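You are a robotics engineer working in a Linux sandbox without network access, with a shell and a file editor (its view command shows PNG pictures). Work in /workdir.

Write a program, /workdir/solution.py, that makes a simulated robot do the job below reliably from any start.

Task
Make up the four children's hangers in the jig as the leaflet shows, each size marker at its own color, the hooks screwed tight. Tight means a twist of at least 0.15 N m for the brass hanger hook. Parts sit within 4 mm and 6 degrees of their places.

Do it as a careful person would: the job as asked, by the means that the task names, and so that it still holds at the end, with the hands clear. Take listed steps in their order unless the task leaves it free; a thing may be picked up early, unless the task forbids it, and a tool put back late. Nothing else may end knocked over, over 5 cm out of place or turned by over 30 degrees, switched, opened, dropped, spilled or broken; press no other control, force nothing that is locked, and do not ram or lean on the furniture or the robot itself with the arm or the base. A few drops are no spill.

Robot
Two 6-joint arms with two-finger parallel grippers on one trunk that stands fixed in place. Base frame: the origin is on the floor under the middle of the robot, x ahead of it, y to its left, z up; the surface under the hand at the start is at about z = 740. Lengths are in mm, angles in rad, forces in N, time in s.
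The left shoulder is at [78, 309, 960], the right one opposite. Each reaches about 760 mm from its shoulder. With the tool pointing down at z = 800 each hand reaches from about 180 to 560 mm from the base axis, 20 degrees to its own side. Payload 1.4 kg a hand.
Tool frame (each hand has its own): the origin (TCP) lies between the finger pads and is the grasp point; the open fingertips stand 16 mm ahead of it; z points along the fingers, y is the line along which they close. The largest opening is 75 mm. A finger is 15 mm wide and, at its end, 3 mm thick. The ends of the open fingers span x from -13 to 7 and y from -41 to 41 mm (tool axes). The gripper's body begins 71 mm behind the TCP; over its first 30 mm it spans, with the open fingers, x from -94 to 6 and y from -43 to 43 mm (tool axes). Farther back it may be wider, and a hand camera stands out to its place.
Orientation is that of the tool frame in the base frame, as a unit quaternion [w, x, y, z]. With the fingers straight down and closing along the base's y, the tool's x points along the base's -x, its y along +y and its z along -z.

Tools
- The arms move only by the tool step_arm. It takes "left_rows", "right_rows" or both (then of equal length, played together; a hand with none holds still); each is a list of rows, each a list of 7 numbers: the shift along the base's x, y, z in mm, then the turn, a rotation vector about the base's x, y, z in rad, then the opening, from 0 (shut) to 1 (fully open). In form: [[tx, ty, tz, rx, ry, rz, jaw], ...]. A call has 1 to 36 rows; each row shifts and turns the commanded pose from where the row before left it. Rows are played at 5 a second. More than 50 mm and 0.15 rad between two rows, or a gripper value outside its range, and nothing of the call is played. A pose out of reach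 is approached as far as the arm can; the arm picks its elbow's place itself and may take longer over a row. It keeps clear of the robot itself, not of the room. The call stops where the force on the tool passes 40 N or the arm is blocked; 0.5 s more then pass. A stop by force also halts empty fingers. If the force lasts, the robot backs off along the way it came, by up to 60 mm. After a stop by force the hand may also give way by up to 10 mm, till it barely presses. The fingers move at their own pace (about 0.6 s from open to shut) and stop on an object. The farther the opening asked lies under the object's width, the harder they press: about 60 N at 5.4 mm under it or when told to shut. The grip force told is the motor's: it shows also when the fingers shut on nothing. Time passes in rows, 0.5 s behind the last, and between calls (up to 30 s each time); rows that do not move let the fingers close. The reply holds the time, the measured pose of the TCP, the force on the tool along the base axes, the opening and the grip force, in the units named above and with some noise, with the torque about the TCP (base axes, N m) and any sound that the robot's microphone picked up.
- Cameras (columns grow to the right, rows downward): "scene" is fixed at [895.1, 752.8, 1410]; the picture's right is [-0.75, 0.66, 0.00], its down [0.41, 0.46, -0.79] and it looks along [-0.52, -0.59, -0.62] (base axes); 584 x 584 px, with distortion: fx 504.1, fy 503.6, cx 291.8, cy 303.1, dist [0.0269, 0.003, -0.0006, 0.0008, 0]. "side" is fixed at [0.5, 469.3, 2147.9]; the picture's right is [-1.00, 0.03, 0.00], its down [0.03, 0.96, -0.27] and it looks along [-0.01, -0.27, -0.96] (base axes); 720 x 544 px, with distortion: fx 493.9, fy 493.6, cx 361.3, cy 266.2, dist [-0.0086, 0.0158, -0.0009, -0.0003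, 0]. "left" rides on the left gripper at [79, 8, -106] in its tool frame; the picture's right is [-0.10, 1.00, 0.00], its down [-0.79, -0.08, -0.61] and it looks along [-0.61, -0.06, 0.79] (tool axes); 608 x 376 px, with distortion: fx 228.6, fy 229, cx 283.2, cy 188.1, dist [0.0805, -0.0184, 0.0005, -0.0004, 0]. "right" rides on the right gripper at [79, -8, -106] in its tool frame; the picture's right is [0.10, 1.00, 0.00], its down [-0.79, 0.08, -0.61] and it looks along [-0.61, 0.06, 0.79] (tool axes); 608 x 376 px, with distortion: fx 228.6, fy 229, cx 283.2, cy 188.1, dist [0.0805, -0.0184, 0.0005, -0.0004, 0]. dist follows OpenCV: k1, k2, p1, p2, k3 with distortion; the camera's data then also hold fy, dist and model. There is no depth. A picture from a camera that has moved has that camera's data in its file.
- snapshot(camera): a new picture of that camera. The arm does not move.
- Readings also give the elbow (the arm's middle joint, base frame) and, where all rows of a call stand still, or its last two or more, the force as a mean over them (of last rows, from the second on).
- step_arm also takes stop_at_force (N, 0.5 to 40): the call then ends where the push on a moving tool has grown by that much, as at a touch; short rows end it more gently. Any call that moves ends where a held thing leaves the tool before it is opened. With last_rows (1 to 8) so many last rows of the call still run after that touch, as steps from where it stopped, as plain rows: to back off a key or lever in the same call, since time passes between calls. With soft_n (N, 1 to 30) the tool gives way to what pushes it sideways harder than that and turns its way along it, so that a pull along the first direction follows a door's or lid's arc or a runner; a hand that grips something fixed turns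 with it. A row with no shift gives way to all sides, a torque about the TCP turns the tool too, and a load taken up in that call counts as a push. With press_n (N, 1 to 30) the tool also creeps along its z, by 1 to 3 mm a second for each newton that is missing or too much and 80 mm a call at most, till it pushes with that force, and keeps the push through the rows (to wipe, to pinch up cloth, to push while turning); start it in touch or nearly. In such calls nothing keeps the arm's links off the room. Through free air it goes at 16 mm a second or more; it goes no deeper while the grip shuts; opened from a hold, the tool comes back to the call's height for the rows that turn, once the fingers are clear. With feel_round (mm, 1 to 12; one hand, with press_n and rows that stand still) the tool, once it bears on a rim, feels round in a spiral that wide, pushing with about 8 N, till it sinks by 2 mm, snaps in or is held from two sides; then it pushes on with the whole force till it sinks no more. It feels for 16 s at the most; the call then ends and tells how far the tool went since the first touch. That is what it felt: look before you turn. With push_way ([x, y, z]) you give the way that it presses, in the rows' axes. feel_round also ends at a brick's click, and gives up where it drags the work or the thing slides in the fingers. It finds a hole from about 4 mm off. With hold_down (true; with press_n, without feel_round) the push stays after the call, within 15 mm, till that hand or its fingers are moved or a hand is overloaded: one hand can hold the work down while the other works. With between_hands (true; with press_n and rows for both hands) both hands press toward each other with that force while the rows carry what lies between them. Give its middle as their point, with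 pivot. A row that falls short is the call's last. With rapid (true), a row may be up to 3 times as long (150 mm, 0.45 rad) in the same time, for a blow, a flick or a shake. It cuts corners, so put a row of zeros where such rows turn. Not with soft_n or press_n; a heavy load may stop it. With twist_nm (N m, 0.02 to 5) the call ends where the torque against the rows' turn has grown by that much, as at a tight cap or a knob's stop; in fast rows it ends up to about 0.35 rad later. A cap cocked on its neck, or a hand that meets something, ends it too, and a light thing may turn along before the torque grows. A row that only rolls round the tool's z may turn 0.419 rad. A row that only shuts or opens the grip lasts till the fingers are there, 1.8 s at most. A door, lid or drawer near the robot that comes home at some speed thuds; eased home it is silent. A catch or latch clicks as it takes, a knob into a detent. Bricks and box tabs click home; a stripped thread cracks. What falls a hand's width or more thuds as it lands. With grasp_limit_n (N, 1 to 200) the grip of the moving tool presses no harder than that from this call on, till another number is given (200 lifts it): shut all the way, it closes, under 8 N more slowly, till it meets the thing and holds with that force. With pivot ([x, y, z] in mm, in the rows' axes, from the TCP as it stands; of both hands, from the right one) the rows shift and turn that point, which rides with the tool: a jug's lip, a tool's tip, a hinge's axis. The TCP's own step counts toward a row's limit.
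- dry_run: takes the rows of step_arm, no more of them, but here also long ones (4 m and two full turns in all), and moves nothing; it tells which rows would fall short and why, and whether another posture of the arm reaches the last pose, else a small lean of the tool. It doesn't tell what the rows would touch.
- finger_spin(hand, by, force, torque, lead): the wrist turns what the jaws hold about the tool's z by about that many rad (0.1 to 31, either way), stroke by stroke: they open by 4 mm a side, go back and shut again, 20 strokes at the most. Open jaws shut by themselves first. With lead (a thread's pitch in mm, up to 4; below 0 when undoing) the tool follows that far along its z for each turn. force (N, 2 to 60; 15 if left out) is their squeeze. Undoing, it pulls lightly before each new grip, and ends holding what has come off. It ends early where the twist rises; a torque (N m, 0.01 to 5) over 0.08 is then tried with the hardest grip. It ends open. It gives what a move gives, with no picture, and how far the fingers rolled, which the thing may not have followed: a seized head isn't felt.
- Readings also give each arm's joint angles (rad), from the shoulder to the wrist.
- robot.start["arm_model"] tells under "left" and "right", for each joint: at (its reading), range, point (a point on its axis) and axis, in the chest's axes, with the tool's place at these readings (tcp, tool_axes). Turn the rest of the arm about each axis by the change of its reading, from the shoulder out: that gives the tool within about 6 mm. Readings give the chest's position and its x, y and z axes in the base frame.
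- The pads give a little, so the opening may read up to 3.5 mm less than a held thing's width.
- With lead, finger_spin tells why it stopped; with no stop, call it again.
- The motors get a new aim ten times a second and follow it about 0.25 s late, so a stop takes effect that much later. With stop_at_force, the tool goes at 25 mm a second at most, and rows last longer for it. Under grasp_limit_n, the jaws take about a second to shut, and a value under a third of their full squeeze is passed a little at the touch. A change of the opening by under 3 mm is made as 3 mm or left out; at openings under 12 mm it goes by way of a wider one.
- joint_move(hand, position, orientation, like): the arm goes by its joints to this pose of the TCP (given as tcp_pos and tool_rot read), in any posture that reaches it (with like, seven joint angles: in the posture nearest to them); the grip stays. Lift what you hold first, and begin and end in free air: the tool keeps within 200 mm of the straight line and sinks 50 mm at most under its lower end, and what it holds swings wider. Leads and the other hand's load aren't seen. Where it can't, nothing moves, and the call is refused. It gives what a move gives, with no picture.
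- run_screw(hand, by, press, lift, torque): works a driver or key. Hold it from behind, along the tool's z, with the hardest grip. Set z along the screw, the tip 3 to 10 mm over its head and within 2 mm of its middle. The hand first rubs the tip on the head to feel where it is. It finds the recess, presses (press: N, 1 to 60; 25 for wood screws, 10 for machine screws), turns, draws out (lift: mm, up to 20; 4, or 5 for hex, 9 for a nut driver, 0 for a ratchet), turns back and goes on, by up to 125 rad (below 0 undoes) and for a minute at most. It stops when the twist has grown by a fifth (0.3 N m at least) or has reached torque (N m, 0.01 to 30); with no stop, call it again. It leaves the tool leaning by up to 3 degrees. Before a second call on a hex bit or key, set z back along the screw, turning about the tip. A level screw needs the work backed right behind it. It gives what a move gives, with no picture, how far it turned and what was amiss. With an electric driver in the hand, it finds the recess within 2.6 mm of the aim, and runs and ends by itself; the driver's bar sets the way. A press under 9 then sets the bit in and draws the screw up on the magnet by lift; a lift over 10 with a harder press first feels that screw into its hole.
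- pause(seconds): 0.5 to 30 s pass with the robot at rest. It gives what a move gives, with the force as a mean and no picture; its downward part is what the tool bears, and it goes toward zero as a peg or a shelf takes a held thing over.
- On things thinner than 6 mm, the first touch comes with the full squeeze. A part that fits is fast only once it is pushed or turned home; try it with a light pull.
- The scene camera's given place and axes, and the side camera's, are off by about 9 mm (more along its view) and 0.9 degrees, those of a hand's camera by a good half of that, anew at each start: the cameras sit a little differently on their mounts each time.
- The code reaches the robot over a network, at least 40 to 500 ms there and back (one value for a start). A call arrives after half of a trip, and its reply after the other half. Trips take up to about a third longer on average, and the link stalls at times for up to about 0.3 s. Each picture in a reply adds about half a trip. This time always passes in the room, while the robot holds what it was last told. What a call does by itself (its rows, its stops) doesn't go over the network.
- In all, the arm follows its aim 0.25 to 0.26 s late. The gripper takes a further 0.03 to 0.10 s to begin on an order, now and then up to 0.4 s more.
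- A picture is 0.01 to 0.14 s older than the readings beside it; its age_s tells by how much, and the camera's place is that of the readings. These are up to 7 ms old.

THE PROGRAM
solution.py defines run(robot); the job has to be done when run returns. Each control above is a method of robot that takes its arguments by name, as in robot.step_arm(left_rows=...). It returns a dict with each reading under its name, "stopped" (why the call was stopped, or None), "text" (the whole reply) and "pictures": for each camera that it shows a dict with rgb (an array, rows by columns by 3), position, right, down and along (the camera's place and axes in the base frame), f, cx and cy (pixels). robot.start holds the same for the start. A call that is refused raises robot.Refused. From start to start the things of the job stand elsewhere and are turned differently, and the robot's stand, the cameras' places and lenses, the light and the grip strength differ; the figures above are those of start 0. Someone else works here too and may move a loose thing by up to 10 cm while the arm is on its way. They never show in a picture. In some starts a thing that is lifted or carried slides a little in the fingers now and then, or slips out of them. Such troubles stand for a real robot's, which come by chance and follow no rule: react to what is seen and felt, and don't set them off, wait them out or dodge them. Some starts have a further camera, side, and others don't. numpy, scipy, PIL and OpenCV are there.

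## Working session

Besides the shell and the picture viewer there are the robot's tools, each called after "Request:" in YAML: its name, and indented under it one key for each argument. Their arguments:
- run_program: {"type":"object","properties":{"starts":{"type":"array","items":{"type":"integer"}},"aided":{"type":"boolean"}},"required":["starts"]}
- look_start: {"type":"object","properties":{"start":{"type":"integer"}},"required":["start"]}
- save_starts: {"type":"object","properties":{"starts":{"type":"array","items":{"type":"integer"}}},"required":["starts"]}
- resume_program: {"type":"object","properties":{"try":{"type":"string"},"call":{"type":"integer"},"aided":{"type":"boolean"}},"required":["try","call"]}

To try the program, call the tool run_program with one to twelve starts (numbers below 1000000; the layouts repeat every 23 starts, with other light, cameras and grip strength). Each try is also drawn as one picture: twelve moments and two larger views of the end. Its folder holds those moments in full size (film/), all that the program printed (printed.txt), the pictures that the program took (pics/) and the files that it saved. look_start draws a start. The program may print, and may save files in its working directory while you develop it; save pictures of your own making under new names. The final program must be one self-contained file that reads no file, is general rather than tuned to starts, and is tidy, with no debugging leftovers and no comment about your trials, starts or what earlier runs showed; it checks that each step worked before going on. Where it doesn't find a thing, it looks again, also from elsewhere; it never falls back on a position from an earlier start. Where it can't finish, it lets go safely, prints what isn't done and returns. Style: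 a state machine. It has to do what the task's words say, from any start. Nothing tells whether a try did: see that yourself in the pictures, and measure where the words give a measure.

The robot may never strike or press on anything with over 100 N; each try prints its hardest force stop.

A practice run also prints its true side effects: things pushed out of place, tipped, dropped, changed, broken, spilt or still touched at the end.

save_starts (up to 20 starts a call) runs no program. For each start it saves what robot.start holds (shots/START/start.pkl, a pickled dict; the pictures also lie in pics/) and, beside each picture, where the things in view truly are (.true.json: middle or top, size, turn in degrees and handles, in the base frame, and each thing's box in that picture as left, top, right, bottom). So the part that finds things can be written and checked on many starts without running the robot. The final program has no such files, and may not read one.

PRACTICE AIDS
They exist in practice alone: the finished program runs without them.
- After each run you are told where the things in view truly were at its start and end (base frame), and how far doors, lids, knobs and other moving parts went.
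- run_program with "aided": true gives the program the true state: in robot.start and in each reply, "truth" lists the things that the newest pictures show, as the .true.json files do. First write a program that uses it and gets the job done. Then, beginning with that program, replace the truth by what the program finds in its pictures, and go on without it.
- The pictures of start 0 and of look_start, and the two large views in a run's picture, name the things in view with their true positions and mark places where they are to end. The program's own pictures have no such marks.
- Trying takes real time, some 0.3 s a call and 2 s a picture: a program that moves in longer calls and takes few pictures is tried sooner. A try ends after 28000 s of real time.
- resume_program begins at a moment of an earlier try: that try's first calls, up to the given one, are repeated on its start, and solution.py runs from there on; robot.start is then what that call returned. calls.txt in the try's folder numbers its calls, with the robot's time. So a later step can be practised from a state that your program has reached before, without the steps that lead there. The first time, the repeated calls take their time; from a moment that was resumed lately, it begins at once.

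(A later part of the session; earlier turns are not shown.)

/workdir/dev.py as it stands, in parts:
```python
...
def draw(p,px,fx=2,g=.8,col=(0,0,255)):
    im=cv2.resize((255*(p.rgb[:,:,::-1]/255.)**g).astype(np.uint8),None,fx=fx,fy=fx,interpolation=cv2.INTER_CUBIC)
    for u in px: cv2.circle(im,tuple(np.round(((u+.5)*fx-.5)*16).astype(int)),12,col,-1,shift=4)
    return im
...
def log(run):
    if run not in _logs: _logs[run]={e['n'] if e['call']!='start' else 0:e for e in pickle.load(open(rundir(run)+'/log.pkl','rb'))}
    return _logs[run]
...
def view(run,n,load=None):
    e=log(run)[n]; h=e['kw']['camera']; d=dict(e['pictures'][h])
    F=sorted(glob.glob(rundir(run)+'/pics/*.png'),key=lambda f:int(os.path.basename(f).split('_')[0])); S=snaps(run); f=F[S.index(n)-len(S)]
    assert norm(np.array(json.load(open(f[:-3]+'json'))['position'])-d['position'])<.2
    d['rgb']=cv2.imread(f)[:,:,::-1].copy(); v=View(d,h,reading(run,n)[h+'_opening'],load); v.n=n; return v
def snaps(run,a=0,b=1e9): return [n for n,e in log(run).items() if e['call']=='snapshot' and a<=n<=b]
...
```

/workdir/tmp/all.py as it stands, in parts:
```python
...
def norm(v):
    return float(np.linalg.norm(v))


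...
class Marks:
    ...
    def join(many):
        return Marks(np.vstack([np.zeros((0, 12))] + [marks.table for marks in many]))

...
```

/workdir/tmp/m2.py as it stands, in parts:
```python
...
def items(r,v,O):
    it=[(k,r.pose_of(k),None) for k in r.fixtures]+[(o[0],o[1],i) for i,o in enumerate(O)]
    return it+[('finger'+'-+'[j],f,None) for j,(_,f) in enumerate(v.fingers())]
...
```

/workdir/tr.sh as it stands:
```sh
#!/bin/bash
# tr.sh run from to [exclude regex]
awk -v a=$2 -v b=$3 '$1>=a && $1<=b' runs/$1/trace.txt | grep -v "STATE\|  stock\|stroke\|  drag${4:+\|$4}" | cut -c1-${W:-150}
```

View /workdir/tmp/o.png

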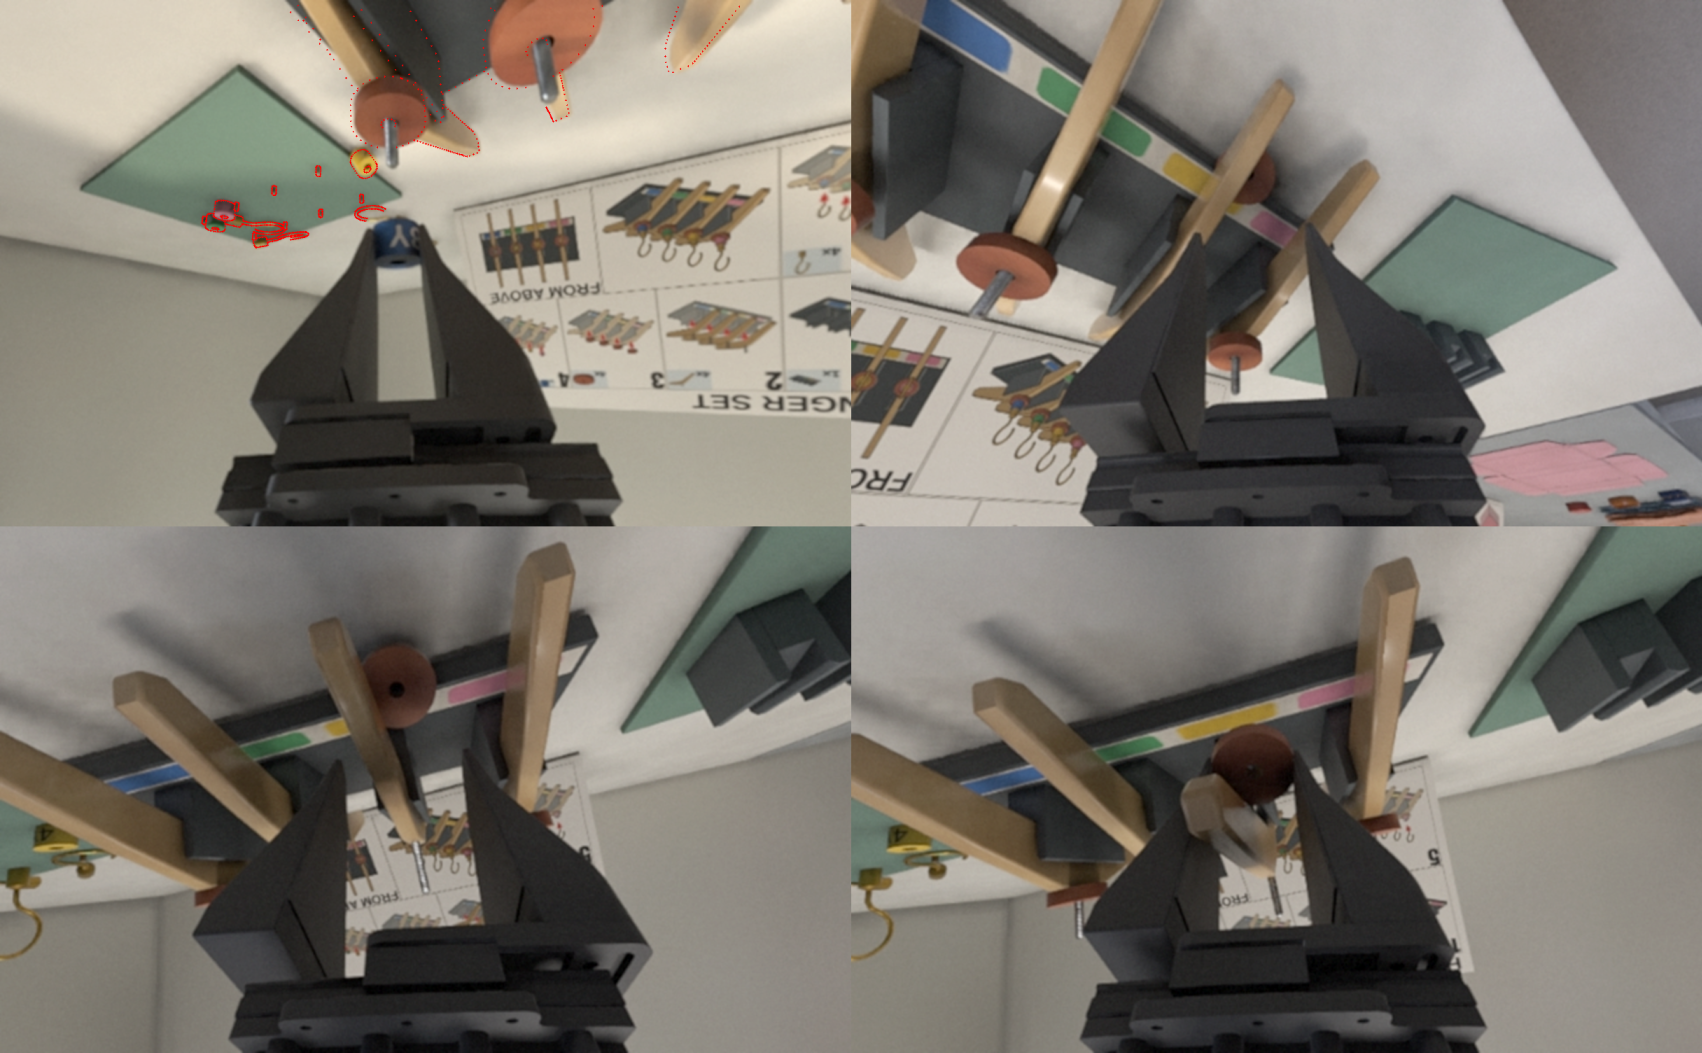

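```bash
cd /workdir; cat src/i_grips.py; cat src/k_jig.py
```

```text
# ======================================================================================
# Ways to take hold of a part, and places to bring it to
# ======================================================================================

SQUEEZE = {"body": 50.0, "hook": 55.0, "ring": 45.0, **dict.fromkeys(COLOURS, 35.0)}
# A hook is tight after whole turns and this much more; started so far short, it ends in line with its body.
TIGHTENING = 22 * DEG
HOOK_ON_ITS_SIDE = np.array([EZ, EX, EY]).T


class Grip:
    """The tool's pose in a part's frame, the opening to come with, and the width that the fingers will meet.

    A firm grip keeps the part as it was taken; one that is not firm is made with the fingertips on the ground."""

    def __init__(self, local, opening, width, cost, firm=True):
        self.local, self.hold = local, inverse(local)
        self.opening, self.width, self.cost, self.firm = opening, width, cost, firm


def pad_at(point, axes, depth):
    """The tool's pose with this point between its pads, so far behind the fingertips."""
    return pose(point - axes @ (-0.5, 0, FINGERTIP - depth), axes)


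def way_in(tool):
    """The direction, as upright as can be, along which open fingers pass what is between them."""
    return unit(EZ - tool[2, 1] * tool[:3, 1])


def face_grips():
    """A body by its faces, below the stud."""
    for flip, pitch, aside in itertools.product((0, math.pi), (0, 8, 16, 24, 32, 38), (0, 12)):
        local = pad_at(level(flip) * -aside + EZ * (BODY_TOP - 6), tool_axes(flip, pitch * DEG), 5.5)
        yield Grip(local, 28.0, BODY_WIDTH, pitch / 8 + aside / 6)


def shoulder_grips():
    """A body that lies flat, across one shoulder."""
    for face, side, flip, pitch in itertools.product((1, -1), (1, -1), (0, math.pi), (0, 15, 30)):
        along = unit((side, 0, -0.36))
        axes = np.array([along, np.cross(EY * face, along), EY * face]).T @ tool_axes(flip, pitch * DEG)
        yield Grip(pad_at(np.array([side * 52, 0, 34.0]), axes, 3.5), 44.0, 28.0, pitch / 10)


def rim_grips(shape):
    """A disc from above, across its rim, with the fingertips near the lower face."""
    radius, half = shape.high[0], shape.high[2]
    for yaw, pitch, raised in itertools.product(np.arange(0, 360, 15) * DEG, (0, 10, 20, 28, 35), (0, 2)):
        local = pad_at(EZ * (min(0.0, 6.0 - half) + raised), tool_axes(yaw, pitch * DEG), 3.3 + 0.02 * pitch)
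        for spare in (16, 9):
            yield Grip(local, 2 * radius + spare, 2 * radius, pitch / 10 + raised + (16 - spare) / 5)


def barrel_grips(shape):
    """A disc that lies on its rim; the more the tool leans along its axis, the better it can be stood up."""
    for face, yaw, pitch in itertools.product((0, math.pi), np.arange(0, 360, 15) * DEG, (54, 62, -54, -62, 76, -76, 90)):
        local = pad_at(np.zeros(3), turn(EX * face) @ tool_axes(yaw, pitch * DEG), 5)
        yield Grip(local, 2 * shape.high[0] + 12, 2 * shape.high[0], (abs(pitch) - 54) / 5)


def loop_grips(pitches=(8, 15, 22, 30)):
    """A hook from its far end, with the top of the loop flat between the pads."""
    for flip, pitch in itertools.product((0, math.pi), pitches):
        yield Grip(pad_at(loop_point(math.pi / 2), tool_axes(flip, pitch * DEG), 14), 26.0, WIRE, pitch / 6)


def nut_grips():
    """A hook that lies flat, by its nut."""
    for face, flip, pitch, lean in itertools.product((0, math.pi), (0, math.pi), range(-20, 41, 10), (0, -9, 9, -17, 17)):
        axes = turn(EZ * face) @ HOOK_ON_ITS_SIDE @ turn(EX * lean * DEG) @ tool_axes(flip, pitch * DEG)
        for depth, spare in itertools.product((5.5, 4, 2.7), (13, 8)):
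            cost = abs(pitch) / 14 + abs(lean) / 8 + (5.5 - depth) / 2 + (13 - spare) / 5
            yield Grip(pad_at(EZ * NUT_HEIGHT / 2, axes, depth), 2 * NUT_RADIUS + spare, 2 * NUT_RADIUS, cost)


def wire_grips(frame, ground):
    """A hook that lies flat, by the wire of its loop."""
    for angle, flip, pitch in itertools.product(np.arange(-10, 220, 15) * DEG, (0, math.pi), (0, 15, 28, 36, 42)):
        point, ahead = apply(frame, [loop_point(angle), loop_point(angle + 0.1)])
        tool = pad_at(point, tool_axes(heading(ahead - point) + flip, pitch * DEG), 1)
        tool[2, 3] += ground(point) + 0.5 - lowest(hand_solids("left", tool, 0)[:2])
        if point[2] - ground(point) < 12:
            yield Grip(inverse(frame) @ tool, 19.0, WIRE, 8 + pitch / 14 + abs(angle - 3) / 2, firm=False)


def upright(part):
    return tilt_of(part.pose) < (6 if part.kind in DISCS else 20) * DEG


def mounting_grips(kind):
    return list(face_grips() if kind == "body" else loop_grips() if kind == "hook" else rim_grips(SHAPES[kind]))


def offering_grips(kind):
    """Grips that leave a mounting grip free for the other hand."""
    return list(shoulder_grips() if kind == "body" else nut_grips() if kind == "hook" else [])


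def carrying_grips(world, part):
    if part.kind in DISCS:
        return list(rim_grips(part.shape) if tilt_of(part.pose) < 50 * DEG else barrel_grips(part.shape))
    if part.kind == "hook":
        return list(loop_grips((0, 8, 15, 22, 30, 36))) + list(nut_grips()) + list(wire_grips(part.pose, world.ground))
    return offering_grips(part.kind)


def strain(arm, tool):
    """A cost for a pose that is awkward for the arm; infinite where it is out of reach."""
    joints = backward(arm.hand, tool)
    if joint_room(joints) < arm.margin or arm.room(tool) < arm.margin:
        return np.inf
    return 0.35 * abs(joints[5]) + 0.1 / (arm.room(tool) + 0.02)


def cheapest(options, extra):
    """Of (cost, option) pairs, the option whose cost plus extra(option) is the least; None if all are infinite."""
    best = np.inf, None
    for cost, option in sorted(options, key=lambda pair: pair[0]):
        if cost >= best[0]:
            break
        best = min(best, (cost + extra(option), option), key=lambda pair: pair[0])
    return best[1]


def crowding(arm, tool, opening, obstacles, width=None, heights=(0, 12, HOVER)):
    """A cost for how little room the hand has when it comes in to this pose."""
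    poses = [shifted(tool, way_in(tool) * height) for height in heights]
    fingers = [] if width is None else hand_solids(arm.hand, tool, (opening + width) / 2)[:2]
    if arm.room(poses[-1]) < arm.margin or arm.world.headroom(hand_solids(arm.hand, tool, opening) + fingers) < 0.3:
        return np.inf
    free = gap(fingers, obstacles, 5.0) + 1
    for at in poses:
        free = gap(arm_solids(arm.hand, at, opening), obstacles, free) if free > 0.5 else free
    return 0.12 * (6.0 - free) ** 2 if free > 0.5 else np.inf


def whims(part, count):
    """Chance costs that let other choices have their turn after a miss."""
    return np.random.default_rng(part.trials).random(count) * min(part.trials, 3)


def best_grip(arm, part, grips, usable=lambda grip: True, frame=None):
    """The cheapest grip that the arm can reach with room round the fingers, or None."""
    obstacles, frame = arm.world.keep_out + arm.world.solids([part]), part.pose if frame is None else frame

    def extra(grip):
        cost = crowding(arm, frame @ grip.local, grip.opening, obstacles, grip.width)
        return cost if cost < np.inf and usable(grip) else np.inf

    downward = [(grip, whim) for grip, whim in zip(grips, whims(part, len(grips))) if frame[2, :3] @ grip.local[:3, 2] < -0.6]
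    return cheapest([(grip.cost + whim + strain(arm, frame @ grip.local), grip) for grip, whim in downward], extra)


def slot_poses(world, slot):
    return [world.fixture("jig") @ flat_pose(SLOTS[slot], 0, JIG_PLATE, side * math.pi / 2) for side in (1, -1)]


def mounting_pose(arm, kind, hold, slot):
    """The tool's pose with a body seated in its slot, or another part just touching the stud; None if there is none."""
    world = arm.world
    obstacles = world.solids(world.stack(slot))
    if kind == "body":
        frames = slot_poses(world, slot)
        tips = lowest(hand_solids(arm.hand, frames[0] @ inverse(hold), BODY_WIDTH))
        frames = [shifted(frame, EZ * np.clip(TABLE + JIG_TOP + 2.5 - tips, 0, 15)) for frame in frames]
    else:
        yaws = np.array([0, math.pi]) + TIGHTENING if kind == "hook" else np.arange(0, 360, 15) * DEG
        frames = [world.stack(slot)[0].pose @ flat_pose(0, 0, STUD_TOP - SHAPES[kind].low[2], yaw) for yaw in yaws]

    def extra(tool):
        if kind == "hook":
            poses = [turned_about(tool, apply(tool, hold[:3, 3]), turn(-EZ * angle * DEG)) for angle in (0, 25, 50)]
            return max(strain(arm, at) + crowding(arm, at, 30.0, obstacles, heights=(0, 15)) for at in poses)
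        return crowding(arm, tool, 2 * SHAPES[kind].high[1] + 12, obstacles, heights=(0, 50) if kind == "body" else (-28, 0, 30))

    tools = [frame @ inverse(hold) for frame in frames]
    return cheapest([(strain(arm, tool), tool) for tool in tools], extra)


def free_spots(world, part, standing):
    """Level places between the arms where the part has room, the best first.

    The left hand has to be able to take a standing part there, the right hand one that lies."""
    small = part.kind in DISCS or part.kind == "hook" and standing
    spots = np.array([(x, y, TABLE) for x in np.arange(world.edge + 45, 540, 10) for y in np.arange(-200, 260, 10)])
    radius = 22.0 if small else 46.0
    ground = world.ground(spots[:, None] + radius * np.array([level(k * math.pi / 6) for k in range(12)]))
    spots[:, 2] = ground.max(1)
    things = np.vstack([apply(frame, shape.points) for shape, frame in world.solids([part])])
    room = cKDTree(things[things[:, 2] > world.ground(things, 1.0) + 1, :2]).query(spots[:, :2])[0] - radius
    reach = np.max([np.linalg.norm((spots - arm_base(hand))[:, :2], axis=1) for hand in HANDS], 0)
    costs = np.maximum(reach - 400, 0) / 25 + np.maximum(45 - room, 0) / 10 + np.maximum(world.edge + 90 - spots[:, 0], 0) / 25
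    chosen = []
    for k in np.argsort(costs):
        if np.ptp(ground[k]) == 0 and spots[k, 2] < TABLE + JIG_PLATE and room[k] > 3 and len(chosen) < 12:
            chosen += [spots[k]] if all(norm(spots[k] - other) > 30 for other in chosen) else []
    if not small:
        return [spot for spot in chosen if norm((spot - arm_base("right"))[:2]) < 520] or chosen
    left, grips = world.arms["left"], mounting_grips(part.kind)
    return [spot for spot in chosen if best_grip(left, part, grips, frame=flat_pose(*spot - EZ * part.shape.low[2], left.bearing(spot)))] or chosen


def resting_axes(part, hold):
    """Costs and tool axes for putting a part down: upright, nearly so that it tips upright, or as it lay."""
    axis = tool_axes(0) @ hold[:3, 2]
    righting = turn_vector(turn_between(-axis if part.kind in DISCS and axis[2] < 0 else axis, EZ))
    if part.kind in DISCS:
        shortfalls = (0, 10, 18, 26) if norm(righting) > 36 * DEG else (0,)
    else:
        shortfalls = (0,) if part.kind == "hook" and norm(righting) < 50 * DEG else ()
    options = [(short / 4, turn(righting - unit(righting) * short * DEG) @ tool_axes(0)) for short in shortfalls]
    return options + [(20.0, part.pose[:3, :3] @ hold[:3, :3].T)]


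def awkwardness(world, kind, frame):
    """A cost for a part that is put down turned so that it is hard to take up again."""
    if kind == "body":
        return 6 * abs(frame[1, 0]) + max(0.0, world.edge + 120 - frame[0, 3]) / 10
    if 60 * DEG < tilt_of(frame) < 120 * DEG:
        return 3 * abs(frame[:3, 2] @ level(world.arms["right"].bearing(frame[:3, 3]) + math.pi / 2))
    return 3 * abs(frame[:3, 1] @ level(world.arms["left"].bearing(frame[:3, 3]))) if kind == "hook" else 0.0


def resting_pose(arm, part, hold, opening, spots):
    """The tool's pose for putting a part down at one of these spots, or None."""
    obstacles, options = arm.world.keep_out + arm.world.solids([part]), []
    for cost, axes in resting_axes(part, hold):
        frame = pose(rotation=axes) @ hold
        floor = min(lowest([(part.shape, frame)]) - 0.5, lowest(hand_solids(arm.hand, pose(rotation=axes), opening)[:2]))
        local = pose(-np.r_[apply(frame, part.shape.middle)[:2], floor], axes)
        for spot, rank in zip(spots, 0.5 * np.arange(len(spots)) + whims(part, len(spots))):
            for tool in (flat_pose(*spot, yaw) @ local for yaw in np.arange(0, 360, 20) * DEG):
                options.append((cost + rank + awkwardness(arm.world, part.kind, tool @ hold) + strain(arm, tool), tool))

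    def extra(tool):
        if gap([(part.shape, tool @ hold)], obstacles, 4.0) < (0 if part.kind == "body" else 4):
            return np.inf
        return crowding(arm, shifted(tool, EZ), opening, obstacles)

    return cheapest(options, extra)


def rack_pose(arm):
    """The tool's pose for putting a held body back into the rack, or None."""
    world = arm.world
    frames = [world.fixture("rack") @ flat_pose(0, y, PLATE + 1, flip) for y in RACK_SLOTS for flip in (0, math.pi)]
    tools = [frame @ inverse(arm.hold) for frame in frames if gap([(SHAPES["body"], frame)], world.solids(["rack"])) > 8]
    return cheapest([(strain(arm, tool), tool) for tool in tools], lambda tool: crowding(arm, tool, 25.0, world.solids()))


def meeting(giver, taker, kind, hold, slot):
    """Where the giver holds a part out, and the grip with which the taker then takes it; None if they cannot."""
    world, random, best = giver.world, np.random.default_rng(0), (-np.inf, None)
    own = hand_solids(giver.hand, inverse(hold), 45.0)
    grips = [grip for grip in mounting_grips(kind) if grip.cost < 2.1 and gap(own, hand_solids(taker.hand, grip.local, grip.opening)) > 8]
    grips = [grip for grip in grips if mounting_pose(taker, kind, grip.hold, slot) is not None]
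    for _ in range(2500 * bool(grips)):
        tool = pose(random.uniform((world.edge + 70, -70, 830), (460, 70, 960)), tool_axes(*random.uniform((-1.3, -0.8, -0.8), (2.8, 1.2, 0.8))))
        grip = grips[random.integers(len(grips))]
        other = tool @ hold @ grip.local
        rooms = [joint_room(backward(arm.hand, at)) for arm, at in ((giver, tool), (taker, other), (taker, other @ pose(-EZ * HOVER)))]
        merit = min(0.45, *rooms) - tool[2, 3] / 700 - 0.25 * max(tool[2, 2], other[2, 2])
        if min(rooms) > 0.2 and merit > best[0]:
            giving, taking = arm_solids(giver.hand, tool, 45.0), arm_solids(taker.hand, other, grip.opening)
            solids = giving + taking + [(SHAPES[kind], tool @ hold)]
            if min(world.headroom(solids), gap(solids, world.solids(), 25.0)) >= 25 and gap(giving, taking) > 8:
                best = merit, (tool, grip)
    return best[1]


# ======================================================================================
# Drawing the jig to where the left hand can turn a hook over each of its slots
# ======================================================================================

def distance_to_boxes(points, places, half):
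    """For each place (x, y, yaw) of a rectangle, how near the nearest of the points is."""
    dx, dy = points[:, 0] - places[:, :1], points[:, 1] - places[:, 1:2]
    cos, sin = np.cos(places[:, 2:]), np.sin(places[:, 2:])
    return np.hypot(np.maximum(np.abs(dx * cos + dy * sin) - half[0], 0), np.maximum(np.abs(dy * cos - dx * sin) - half[1], 0)).min(1)


def better_jig_place(world):
    """A pose worth drawing the jig to; None if it stands well enough."""
    frame = world.fixture("jig")
    now = np.array([frame[0, 3], frame[1, 3], heading(frame[:3, 0])])
    things = np.vstack([apply(part.pose, part.shape.points[::len(part.shape.points) // 25 + 1]) for part in world.loose()])
    rims = np.vstack([world.footprint("rack"), world.footprint("mat"), things])

    def plate_room(places):
        return distance_to_boxes(rims, places, SHAPES["jig"].high)

    def drawback(places):
        studs = places[:, None, :2] + np.array(SLOTS)[:, None] * np.c_[np.cos(places[:, 2]), np.sin(places[:, 2])][:, None]
        reach = np.linalg.norm(studs - arm_base("left")[:2], axis=2)
        margin = places[:, 0] - world.edge
        overhang = np.abs(np.c_[np.cos(places[:, 2]), np.sin(places[:, 2])]) @ SHAPES["jig"].high[:2] - margin
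        faults = [(reach.max(1) - 412) / 7, (230 - reach.min(1)) / 10, (70 - margin) / 5, (overhang + 5) / 15,
                  (12 - plate_room(places)) / 5, (45 - distance_to_boxes(things, places, (105, 130))) / 16]
        return (np.maximum(faults, 0) ** 2).sum(0)

    def blocked(place):
        return np.inf if plate_room(np.linspace(now, place, 16)).min() < min(5.0, plate_room(now[None])[0] - 1) else 0.0

    options, bearable = [], drawback(now[None])[0] - 5
    for swing in np.arange(-75, 76, 7.5) * DEG:
        places = np.array([(x, y, now[2] + swing) for x in np.arange(280, 500, 8) for y in np.arange(80, 340, 8)])
        costs = drawback(places) + np.linalg.norm(places[:, :2] - now[:2], axis=1) / 100 + abs(swing) / (30 * DEG)
        options += [pair for pair in zip(costs, places) if pair[0] < bearable]
    best = cheapest(options, blocked)
    trace("jig at", now / (1, 1, DEG), drawback(now[None]), "to", None if best is None else (best / (1, 1, DEG), drawback(best[None])), "edge", world.edge)
    return None if best is None else flat_pose(best[0], best[1], TABLE, best[2])


def draw_jig(arm, goal):
    """Take the jig by a pair of its walls and slide it over the table."""
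    world, options = arm.world, []
    start, obstacles = world.fixture("jig"), world.solids(["jig"])
    for x, y, side, pitch in itertools.product(SLOTS, (0, -20, 20), (1, -1), (0, 10, 20, 30)):
        local = pad_at(np.array([x, y, JIG_TOP - 12]), tool_axes(side * math.pi / 2, pitch * DEG), 16)
        effort = max(strain(arm, blend(start, goal, share) @ local) for share in (0, 0.5, 1))
        options.append((abs(x) / 40 + abs(y) / 40 + pitch / 10 + effort, local))
    local = cheapest(options, lambda local: max(crowding(arm, frame @ local, 42.0, obstacles) for frame in (start, goal)))
    if local is None:
        raise Setback("the jig cannot be reached")
    arm.jaws(42.0)
    arm.travel(shifted(start @ local, EZ * 45))
    if arm.observe().seen.get("jig", 0) < 0.3:
        raise Setback("the jig is not where it was")
    descend(arm, world.fixture("jig") @ local, 34.0)
    arm.shut(70)
    if abs(arm.opening - WALLS) > 4:
        raise Setback("the fingers missed the jig")
    length, angle = apart(start, goal)
    count, lead = math.ceil(max(length / 14, angle / (4 * DEG))), np.r_[0, 0, 2.0, 0, 0, 0]
    for step in range(1, count + 10):
        wanted = arm.as_read(blend(start, goal, min(1.0, step / count)) @ local)
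        try:
            if arm.follow([pose(wanted[:3, 3] + lead[:3], turn(lead[3:]) @ wanted[:3, :3])], 6.0, rest=1):
                break
        except Bump:
            break
        behind = np.r_[wanted[:3, 3] - arm.read[:3, 3], turn_vector(wanted[:3, :3] @ arm.read[:3, :3].T)]
        trace("  drag", step, behind / [1, 1, 1, DEG, DEG, DEG], lead / [1, 1, 1, DEG, DEG, DEG], arm.force, arm.moment)
        if step >= count and norm(behind[:2]) < 6 and abs(behind[5]) < 3 * DEG:
            break
        lead += 0.45 * behind
        lead *= np.repeat([min(1.0, 90 / norm(lead[:3])), min(1.0, 0.7 / norm(lead[3:]))], 3)
    arm.follow([arm.read], 15.0, rest=2)
    frame = arm.tool @ inverse(local)
    world.rig.place("jig", SHAPES["jig"], (frame[0, 3], frame[1, 3], heading(frame[:3, 0])), Rig.PLACE / 2)
    arm.jaws(42.0)
    back_off(arm, 45.0)
```

```bash
cd /workdir; cat > tmp/c2.py <<'E'
from dev import *
def moves(run,a=0,b=1e9,thr=6):
    last={}
    for n,e in log(run).items():
        for t in e.get('truth') or []:
            c=np.array(t['centre']); k=t['name']
            if a<=n<=b and k in last and norm(c-last[k][1])>thr: print(n,k,last[k][0],last[k][1].round(),'->',c.round(),t.get('yaw'),t.get('tilt'))
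            if k not in last or norm(c-last[k][1])>thr: last[k]=(n,c)
            else: last[k]=(n,last[k][1])
E
python3 -c "
exec(open('tmp/c2.py').read())
moves('022_start14',0,530,12)" | grep -v body | tail -30;  W=210 ./tr.sh 022_start14 0 130 "  hop" | grep -v "load\|merits" | head -20
```

```text
526 brass hanger hook 526 [572. 117. 745.] -> [537. -33. 753.] -140.0 95
526 brass hanger hook 526 [537. -33. 753.] -> [518. -78. 788.] 0.0 0
527 cedar ring 526 [313.  -2. 753.] -> [458. 171. 823.] 120.0 0
527 cedar ring 527 [458. 171. 823.] -> [457. 236. 823.] 55.0 0
527 cedar ring 527 [457. 236. 823.] -> [459. 369. 823.] 137.0 0
527 cedar ring 527 [459. 369. 823.] -> [314.  -4. 752.] 32.0 2
527 brass hanger hook 526 [518. -78. 788.] -> [572. 117. 745.] 82.0 95
527 brass hanger hook 527 [572. 117. 745.] -> [537. -33. 753.] -140.0 95
527 brass hanger hook 527 [537. -33. 753.] -> [518. -78. 788.] 0.0 0
528 cedar ring 527 [314.  -4. 752.] -> [458. 171. 823.] 120.0 0
528 cedar ring 528 [458. 171. 823.] -> [457. 236. 823.] 55.0 0
528 cedar ring 528 [457. 236. 823.] -> [459. 369. 823.] 137.0 0
528 cedar ring 528 [459. 369. 823.] -> [314.  -4. 752.] 32.0 2
528 brass hanger hook 527 [518. -78. 788.] -> [572. 117. 745.] 82.0 95
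528 brass hanger hook 528 [572. 117. 745.] -> [537. -33. 753.] -140.0 95
528 brass hanger hook 528 [537. -33. 753.] -> [518. -78. 788.] 0.0 0
529 cedar ring 528 [314.  -4. 752.] -> [458. 171. 823.] 120.0 0
529 cedar ring 529 [458. 171. 823.] -> [457. 236. 823.] 55.0 0
529 cedar ring 529 [457. 236. 823.] -> [459. 369. 823.] 137.0 0
529 cedar ring 529 [459. 369. 823.] -> [314.  -4. 746.] 32.0 2
529 brass hanger hook 528 [518. -78. 788.] -> [572. 117. 745.] 82.0 95
529 brass hanger hook 529 [572. 117. 745.] -> [537. -33. 753.] -140.0 95
529 brass hanger hook 529 [537. -33. 753.] -> [518. -78. 788.] 0.0 0
530 cedar ring 529 [314.  -4. 746.] -> [458. 171. 823.] 120.0 0
530 cedar ring 530 [458. 171. 823.] -> [457. 236. 823.] 55.0 0
530 cedar ring 530 [457. 236. 823.] -> [459. 369. 823.] 137.0 0
530 cedar ring 530 [459. 369. 823.] -> [314.  -4. 745.] 32.0 2
530 brass hanger hook 529 [518. -78. 788.] -> [572. 117. 745.] 82.0 95
530 brass hanger hook 530 [572. 117. 745.] -> [537. -33. 753.] -140.0 95
530 brass hanger hook 530 [537. -33. 753.] -> [518. -78. 788.] 0.0 0
  72   found ring 0.95 [376.4 -7.7 752.6] 0
  72   found ring 0.94 [399.2 -66.2 752.6] 0
  72   found ring 0.94 [373.3 88.3 752.6] 0
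  72   found ring 0.92 [331.5 -77.2 748.4] 15
  72   found pink 0.89 [450.4 -69. 756.1] 0
  72   found yellow 0.94 [447.1 63. 756.1] 0
  72   found green 0.96 [ 503. -183.9 748.1] 0
  72   found blue 0.93 [427. 16.5 756.1] 0
  72   found hook 0.90 [520.3 -67.1 786.4] 0
  72   found hook 0.85 [569.1 128.9 744.1] 95
  72   found hook 0.69 [ 539.3 -125.3 749.7] 90
  72   found hook 0.62 [537.7 -22.4 754. ] 93
  72 survey (pink yellow green blue) 248.00 ({jig:0.78 rack:0.90} {jig:0.79 rack:0.94} {jig:0.82 rack:0.91 mat:0.67} {jig:0.81 mat:0.78} {jig:0.76 mat:0.73} {mat:0.75})
  72 body [431. 514. 795.] 0 0.90 | body [419. 552. 795.] 0 0.73 | body [408. 590. 795.] 0 0.82 | body [398. 629. 795.] 0 0.60 | ring [376.  -8. 753.] 0 0.95 | ring [399. -66. 753.] 0 0.94 | ring [373.  88. 753
  72 jig at [451.6 280. -88.6] [0.7] to None edge 248.00
  72 == body 3 1
  76 pick left body [430.5 513.4 795. ] 0 0.00 [ 0. 0. -1.] 28.00
  79   again body 0.86 [0.5 0.2 0. ] {jig:0.83 rack:0.89}
  85   grasp body [ 0.4 0.2 -0.4] 10.40 [-0.3 0.6 0.6]
  98   seated [-0.9 0.1 -1.3] [ 1.1 -1.2 -0.6]
```

```bash
cd /workdir; cat >> dev.py <<'E'
def moves(run,name='',a=0,b=1e9,thr=10):
    "print places at which a thing is newly seen"
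    known=[]
    for n in snaps(run):
        for t in log(run)[n].get('truth') or []:
            c=np.array(t['centre']); k=t['name']
            if name in k and not any(k==q and norm(c-p)<thr for q,p in known):
                known.append((k,c))
                if a<=n<=b: print(n,k[:22],c.round(),t.get('yaw'),t.get('tilt'))
E
python3 -c "
from dev import *
moves('022_start14','ring',0,530)"; grep -n "found ring" runs/022_start14/trace.txt | tail -8 | cut -c1-120; python3 -c "
from dev import *
print('--15'); moves('022_start15','',600,760)";  W=190 ./tr.sh 022_start15 655 742 "  hop\|merits"
```

```text
1 cedar ring [375.  81. 752.] 103.0 0
1 cedar ring [397. -74. 752.] -47.0 0
1 cedar ring [329. -83. 749.] 68.0 15
1 cedar ring [376. -15. 752.] -107.0 0
268 cedar ring [374.  83. 790.] 103.0 0
270 cedar ring [457. 173. 888.] 120.0 1
282 cedar ring [458. 171. 823.] 119.0 0
301 cedar ring [374. -16. 788.] -111.0 3
303 cedar ring [456. 367. 890.] -60.0 6
325 cedar ring [380. 318. 755.] 74.0 41
418 cedar ring [328. -82. 787.] 68.0 15
420 cedar ring [315.  -7. 786.] 90.0 0
429 cedar ring [315.  -5. 744.] 91.0 0
470 cedar ring [459. 369. 823.] 137.0 0
490 cedar ring [397. -74. 790.] -48.0 0
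492 cedar ring [455. 237. 888.] 58.0 2
504 cedar ring [456. 237. 823.] 58.0 1
522 cedar ring [376. 313. 793.] 70.0 39
6:  72   found ring 0.95 [376.4 -7.7 752.6] 0
7:  72   found ring 0.94 [399.2 -66.2 752.6] 0
8:  72   found ring 0.94 [373.3 88.3 752.6] 0
9:  72   found ring 0.92 [331.5 -77.2 748.4] 15
151: 345   found ring 0.54 [372.1 327.3 751.6] 18
343: 810   found ring 0.64 [450. 313.4 806. ] 0
429:1013   found ring 0.72 [444.3 313.9 806.2] 1
--15
618 blue size marker [449. -63. 799.] -92.0 1
620 blue size marker [454. 139. 890.] -175.0 1
632 blue size marker [455. 141. 835.] -175.0 0
648 green size marker [ 497. -226.  794.] 173.0 0
650 green size marker [314.  -6. 788.] -72.0 1
663 green size marker [318.  -5. 748.] -73.0 0
678 green size marker [431. 205. 889.] -34.0 1
690 green size marker [430. 202. 835.] -34.0 0
709 yellow size marker [427.  -7. 794.] -103.0 0
711 yellow size marker [407. 266. 892.] -111.0 1
714 yellow size marker [379. 249. 885.] -113.0 7
716 yellow size marker [381. 214. 886.] -63.0 7
720 yellow size marker [409. 264. 880.] -163.0 7
744 yellow size marker [312.  -5. 785.] -144.0 1
757 yellow size marker [317.  -5. 748.] -143.0 0
 660 == green 2 2
 665 pick left green [315.5 0.3 748.1] 0 0.00 [ 0. 0. -1.] 36.80
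 668   again green 0.90 [ 0.1 -0.6 0. ] {jig:0.63 mat:0.91}
 674   grasp green [-0.2 -0. -0.6] 18.90 [-0.7 1.2 0.3]
 676   load green 18.90 ((0.64 [-0.3 -0.1 -0.1 0. 0.2 -0. ]) (0.68 [ 0.3 -0.1 -0.9 0.6 0.5 -0. ])) 2
 678   load green 18.90 ((0.84 [ 0.1 -0. -0.1 0. 0.2 -0. ]) (0.84 [ 0.8 0.1 -1.1 0.2 0.6 0. ])) 2
 678   hanger 2 0.88 0.90 moved [-0. -0.2 0.1] off [ 0.1 0.1 -0.9 -0.3 -0. 0.2]
 686   down [ -0.2 0.8 -21.8] [ 0.2 -0.4 1.1]
 692   on stud green 0.79 [-0.1 0.2 0.6]
 692   hanger 2 0.89 0.82 moved [-0.5 0.3 0.6] off [-0.3 0.6 -0.3 -0.8 -0. 0.1]
 692   on stud green 0.78 [ 0.2 -0.2 0. ]
 692 == yellow 1 1
 696 pick left yellow [426.6 -1.5 756.1] 0 0.00 [ 0. 0. -1.] 36.80
 699   again yellow 0.91 [-1. 0.1 0. ] {jig:0.63 mat:0.62}
 707   grasp yellow [-0.1 -0.1 0.5] 19.50 [-2.9 2. 0.1]
 709   load yellow 19.50 ((0.98 [ 0.6 0. -0. -0. 0.1 0. ]) (0.98 [ 0.7 0. -0.2 -0.2 0.1 0. ])) 2
 711   load yellow 19.50 ((0.81 [ 0.1 -0.1 -0. 0. 0.3 -0. ]) (0.81 [ 0.2 -0.1 -0.3 0.2 0.4 -0. ])) 2
 711   hanger 1 0.03 0.04 moved [-0.1 -0. -0. ] off [ 1.2 0.7 0.4 -0.3 0.3 -0.1]
 718 seen jig ({jig:0.69 rack:1.00 mat:0.87} {jig:0.67 rack:0.69 mat:0.95} {jig:0.63 mat:0.82}) [ 0. -0. 0. 0. 0. 0.]
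 724   hanger 1 0.05 0.05 moved [-0.4 -0.4 -2.8] off [ 1.2 0.7 0.4 -0.3 0.3 -0.1]
 726   load yellow 19.50 ((0.79 [ 0. -0. -0. 0. 0.1 -0. ]) (0.78 [ 0. -0.1 -0. 0.2 0.3 -0. ])) 2
 726   hanger 1 0.03 0.05 moved [ 0. -0.1 0. ] off [ 1.2 0.7 0.4 -0.3 0.3 -0.1]
 733 seen jig ({jig:0.71 rack:1.00 mat:0.87} {jig:0.69 rack:0.70 mat:0.90} {jig:0.57 mat:0.81}) [ 0. -0. 0. 0. 0. 0.]
 739   hanger 1 0.04 0.06 moved [-0.4 -0.1 -0.5] off [ 1.2 0.7 0.4 -0.3 0.3 -0.1]
 741   load yellow 19.50 ((0.80 [ 0. 0. 0. 0.1 0.1 -0. ]) (0.80 [ 0. 0. 0.1 0.2 0.3 -0. ])) 2
 741   hanger 1 0.04 0.05 moved [ 0. -0.1 0. ] off [ 1.2 0.7 0.4 -0.3 0.3 -0.1]
 741 SETBACK the yellow cannot be brought to its place (thread_disc hold_over)
 742 set down yellow [313. 0. 759.7] [ 0. -0. -1.] 0
```

```bash
cd /workdir; python3 -c "
from dev import *
run='022_start15'
for n in snaps(run,440,760):
    T=log(run)[n].get('truth') or []
    print(n,log(run)[n]['kw']['camera'][0],' '.join('%s/%s'%(np.round(t['centre']).astype(int).tolist(),t['tilt']) for t in T if 'body' in t['name'] or 'wood' in t['name']).replace(' ',''))
" | awk '{k=$3; if(k!=p) print; p=k}' | cut -c1-140 | tail -30; grep -n "SOUND\|stopped" runs/022_start15/trace.txt | head
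```

```text
441 r [406,334,805]/9[407,264,803]/0[431,202,803]/0[455,140,803]/0
525 l [406,334,805]/9[401,261,810]/11[431,202,803]/0[454,141,803]/0
527 l [406,334,805]/9[318,248,860]/43[430,202,803]/0[454,141,803]/0
539 l [401,332,805]/9[212,320,5]/90[430,202,803]/0[454,141,803]/0
225: 535 SOUND heard: thud, thud
```

```bash
cd /workdir; W=190 ./tr.sh 022_start15 330 545 "  hop\|merits" | tail -42; cat > tmp/c3.py <<'E'
from dev import *
run='022_start15'
print(snaps(run,500,540))
ims=[draw(view(run,n),[],1) for n in snaps(run,500,540)[-6:]]
cv2.imwrite('tmp/o.png',np.vstack([np.hstack(ims[:3]),np.hstack(ims[3:])]))
E
python3 -c "exec(open('tmp/c3.py').read())"
```

```text
 336   on stud ring 0.77 [-0.9 0.5 -1.2]
 336   hanger 2 0.79 0.65 moved [-0.8 0. -0.9] off [ 0.2 0.3 -1. -0.2 0.1 0.2]
 336   on stud ring 0.82 [-0.3 0.2 -0.3]
 336 == ring 1 1
 340 pick left ring [ 392.1 -178.8 752.6] 0 4.80 [ 0.2 -0.4 -0.9] 52.00
 344   again ring 0.97 [-0.1 0.4 -0.1] {mat:0.71}
 350   grasp ring [ 0.1 0.3 -0.1] 33.60 [-1.2 3. 1. ]
 352   load ring 33.60 ((0.96 [ 0.6 -0.1 0.1 0.1 0.6 -0. ]) (0.96 [ 0.5 -0.1 0.3 0.3 0.6 -0.1])) 2
 354   load ring 33.60 ((0.87 [-0. -0. 0. -0. 0.1 0. ]) (0.87 [-0.2 -0. 0.3 -0.1 0. 0. ])) 2
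 354   hanger 1 0.90 None moved [ 0. -0. 0.] off [ 1. 0.3 0.2 -0.2 0.1 -0.1]
 362   down [ 0. -0.6 -31.2] [-0.2 -0.2 1. ]
 368   on stud ring 0.85 [ 0.3 0.3 -0.2]
 368   hanger 1 0.81 0.78 moved [0.1 0.4 0.3] off [ 1.2 0.7 0.4 -0.3 0.3 -0.1]
 368   on stud ring 0.86 [ 0.1 0. -0.4]
 368 == ring 0 1
 372 pick left ring [ 500.2 -133.5 752.6] 0 5.50 [ 0.6 -0.1 -0.8] 52.00
 376   again ring 0.94 [-1. 0.2 -0.2] {mat:0.67}
 384   grasp ring [-0.2 -0.1 -0.4] 34.60 [ 0.8 -1.2 -0.3]
 386   load ring 34.60 ((0.92 [ 0.7 0. 0.2 0. 1.5 -0. ]) (0.96 [-0.5 -0.1 2.1 0.1 1.2 -0.1])) 2
 388   load ring 34.60 ((0.87 [-0. 0.1 0.1 0. 0. -0. ]) (0.90 [-1. -0. 1.6 0. -0.5 -0. ])) 2
 388   hanger 0 0.94 None moved [-0.1 -0. -0. ] off [ 0.4 -0.4 0.2 0.1 0. -0. ]
 423   down [ 11.1 0.3 -21.7] [-9.9 -1.1 23. ]
 429   on stud ring 0.12 [ 0.1 -0.1 3.2]
 429   hanger 0 0.27 0.04 moved [1. 0.4 2. ] off [ 0.4 -0.4 0.2 0.1 0. -0. ]
 429   on stud ring 0.12 [ 0.1 -0.1 3.2]
 435   found ring 0.54 [495.5 324. 743.8] 14
 441 seen mat ({jig:0.59 mat:0.83} {jig:0.63 mat:0.71} {jig:0.09 mat:0.76}) [-0. -0. 0. 0. 0. -0.]
 505 == ring 0 2
 509   found ring 0.96 [492.1 325.2 744.6] 0
 509 == ring 0 3
 513 pick left ring [491.6 324.9 744.6] 0 0.00 [ 0. 0. -1.] 52.00
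 516   again ring 0.90 [-0.6 -0.3 -0.1] {jig:0.75 rack:0.96}
 523   grasp ring [ 1.3 -0.4 0.5] 34.60 [ 2.7 -0.5 1. ]
 525   load ring 34.20 ((0.61 [ 0.2 -0.1 0.1 -0. 0.1 -0. ]) (0.66 [-0.4 -0.1 1.1 -0.6 -0.8 -0. ])) 2
 527   load ring 34.20 ((0.37 [-0. 0. 0. 0. -0.1 0. ]) (0.42 [-0.7 -0. 1.2 -0.4 -1.7 0. ])) 6
 527   hanger 0 0.66 None moved [ 0.1 -0.1 0. ] off [ 0.4 -0.5 0.3 0. 0. -0. ]
 535 SOUND heard: thud, thud
 535   down [ -0.5 0. -28.1] [1.3 0.2 9.4]
 541   on stud ring 0.64 [-1.4 0.5 3.7]
 541   hanger 0 0.44 0.54 moved [-1.1 -0.6 1.2] off [-0.9 -0.6 1.4 1. 1.4 -0.5]
 541   on stud ring 0.67 [0.2 0.2 3.2]
 541 == ring 0 4
[501, 503, 505, 507, 509, 511, 513, 516, 525, 527, 539]
```

View /workdir/tmp/o.png

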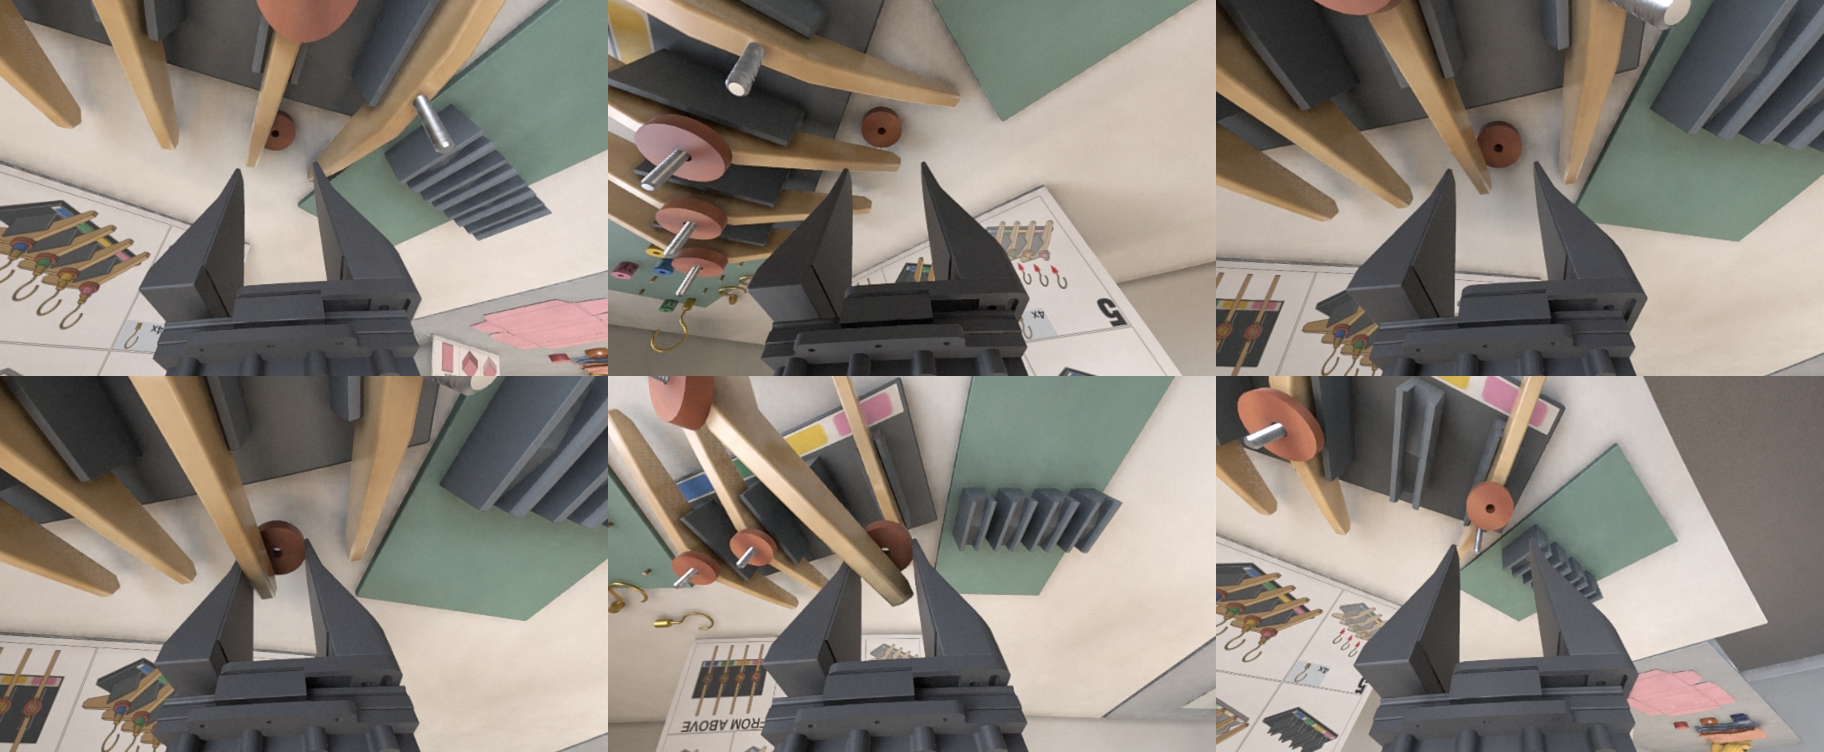

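```bash
cd /workdir; W=190 ./tr.sh 022_start15 386 430 "merits"; python3 -c "
from dev import *
run='022_start15'
for n in range(386,430):
    e=log(run)[n]
    if e['call']=='snapshot':
        print(n,[ (np.round(t['centre'],1).tolist(),t['tilt']) for t in e['truth'] if ('ring' in t['name'] or 'body' in t['name'] or 'wood' in t['name']) and t['centre'][1]>300])
"; grep -h "  down" runs/02[12]*/trace.txt | awk '{$1="";print}' | tr -d '[]' | awk '{if ($2*$2+$3*$3>9 || $7>6) print}'; grep -h "  down" runs/02[12]*/trace.txt | wc -l
```

```text
 386   load ring 34.60 ((0.92 [ 0.7 0. 0.2 0. 1.5 -0. ]) (0.96 [-0.5 -0.1 2.1 0.1 1.2 -0.1])) 2
 388   load ring 34.60 ((0.87 [-0. 0.1 0.1 0. 0. -0. ]) (0.90 [-1. -0. 1.6 0. -0.5 -0. ])) 2
 388   hanger 0 0.94 None moved [-0.1 -0. -0. ] off [ 0.4 -0.4 0.2 0.1 0. -0. ]
 393   hop [0 0] 0.34 0.34 [3.3 0.4] [-1.5 -0.9 6. ]
 400   hop [2. 0.] -0.25 -0.25 [2.8 0.8] [-0.3 0.1 5.1]
 406   hop [-2. 0.] -0.57 -0.57 [5.7 0.7] [-2.7 0. 4.5]
 409   hop [1. 1.7] -0.14 -0.14 [ 4.7 -1.1] [-0.6 0.5 4.2]
 414   hop [-1. -1.7] 0.29 0.29 [6. 2.4] [-1.5 -0.7 4.7]
 422   hop [-1. 1.7] 2.36 4.73 [ 1.3 -1.4] [-1.2 0.3 2.1]
 423   down [ 11.1 0.3 -21.7] [-9.9 -1.1 23. ]
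 429   on stud ring 0.12 [ 0.1 -0.1 3.2]
 429   hanger 0 0.27 0.04 moved [1. 0.4 2. ] off [ 0.4 -0.4 0.2 0.1 0. -0. ]
 429   on stud ring 0.12 [ 0.1 -0.1 3.2]
386 [([383.0, 325.0, 803.0], 0)]
388 [([383.0, 325.0, 803.0], 0), ([384.0, 323.0, 885.0], 1)]
427 [([406.0, 334.0, 805.0], 9), ([499.0, 316.0, 744.0], 180)]
429 [([406.0, 334.0, 805.0], 9), ([499.0, 316.0, 744.0], 180)]
 down -3.7 1.1 -7.4  0.1 0.9 25.4
 down  -4.6 -1.5 -16.3 -0.7 -0.2 27.7
 down  11.1 0.3 -21.7 -9.9 -1.1 23. 
 down  -0.5 0. -28.1 1.3 0.2 9.4
 down  -2.6 1.5 -20.9  3.8 -1.9 7.9
136
```

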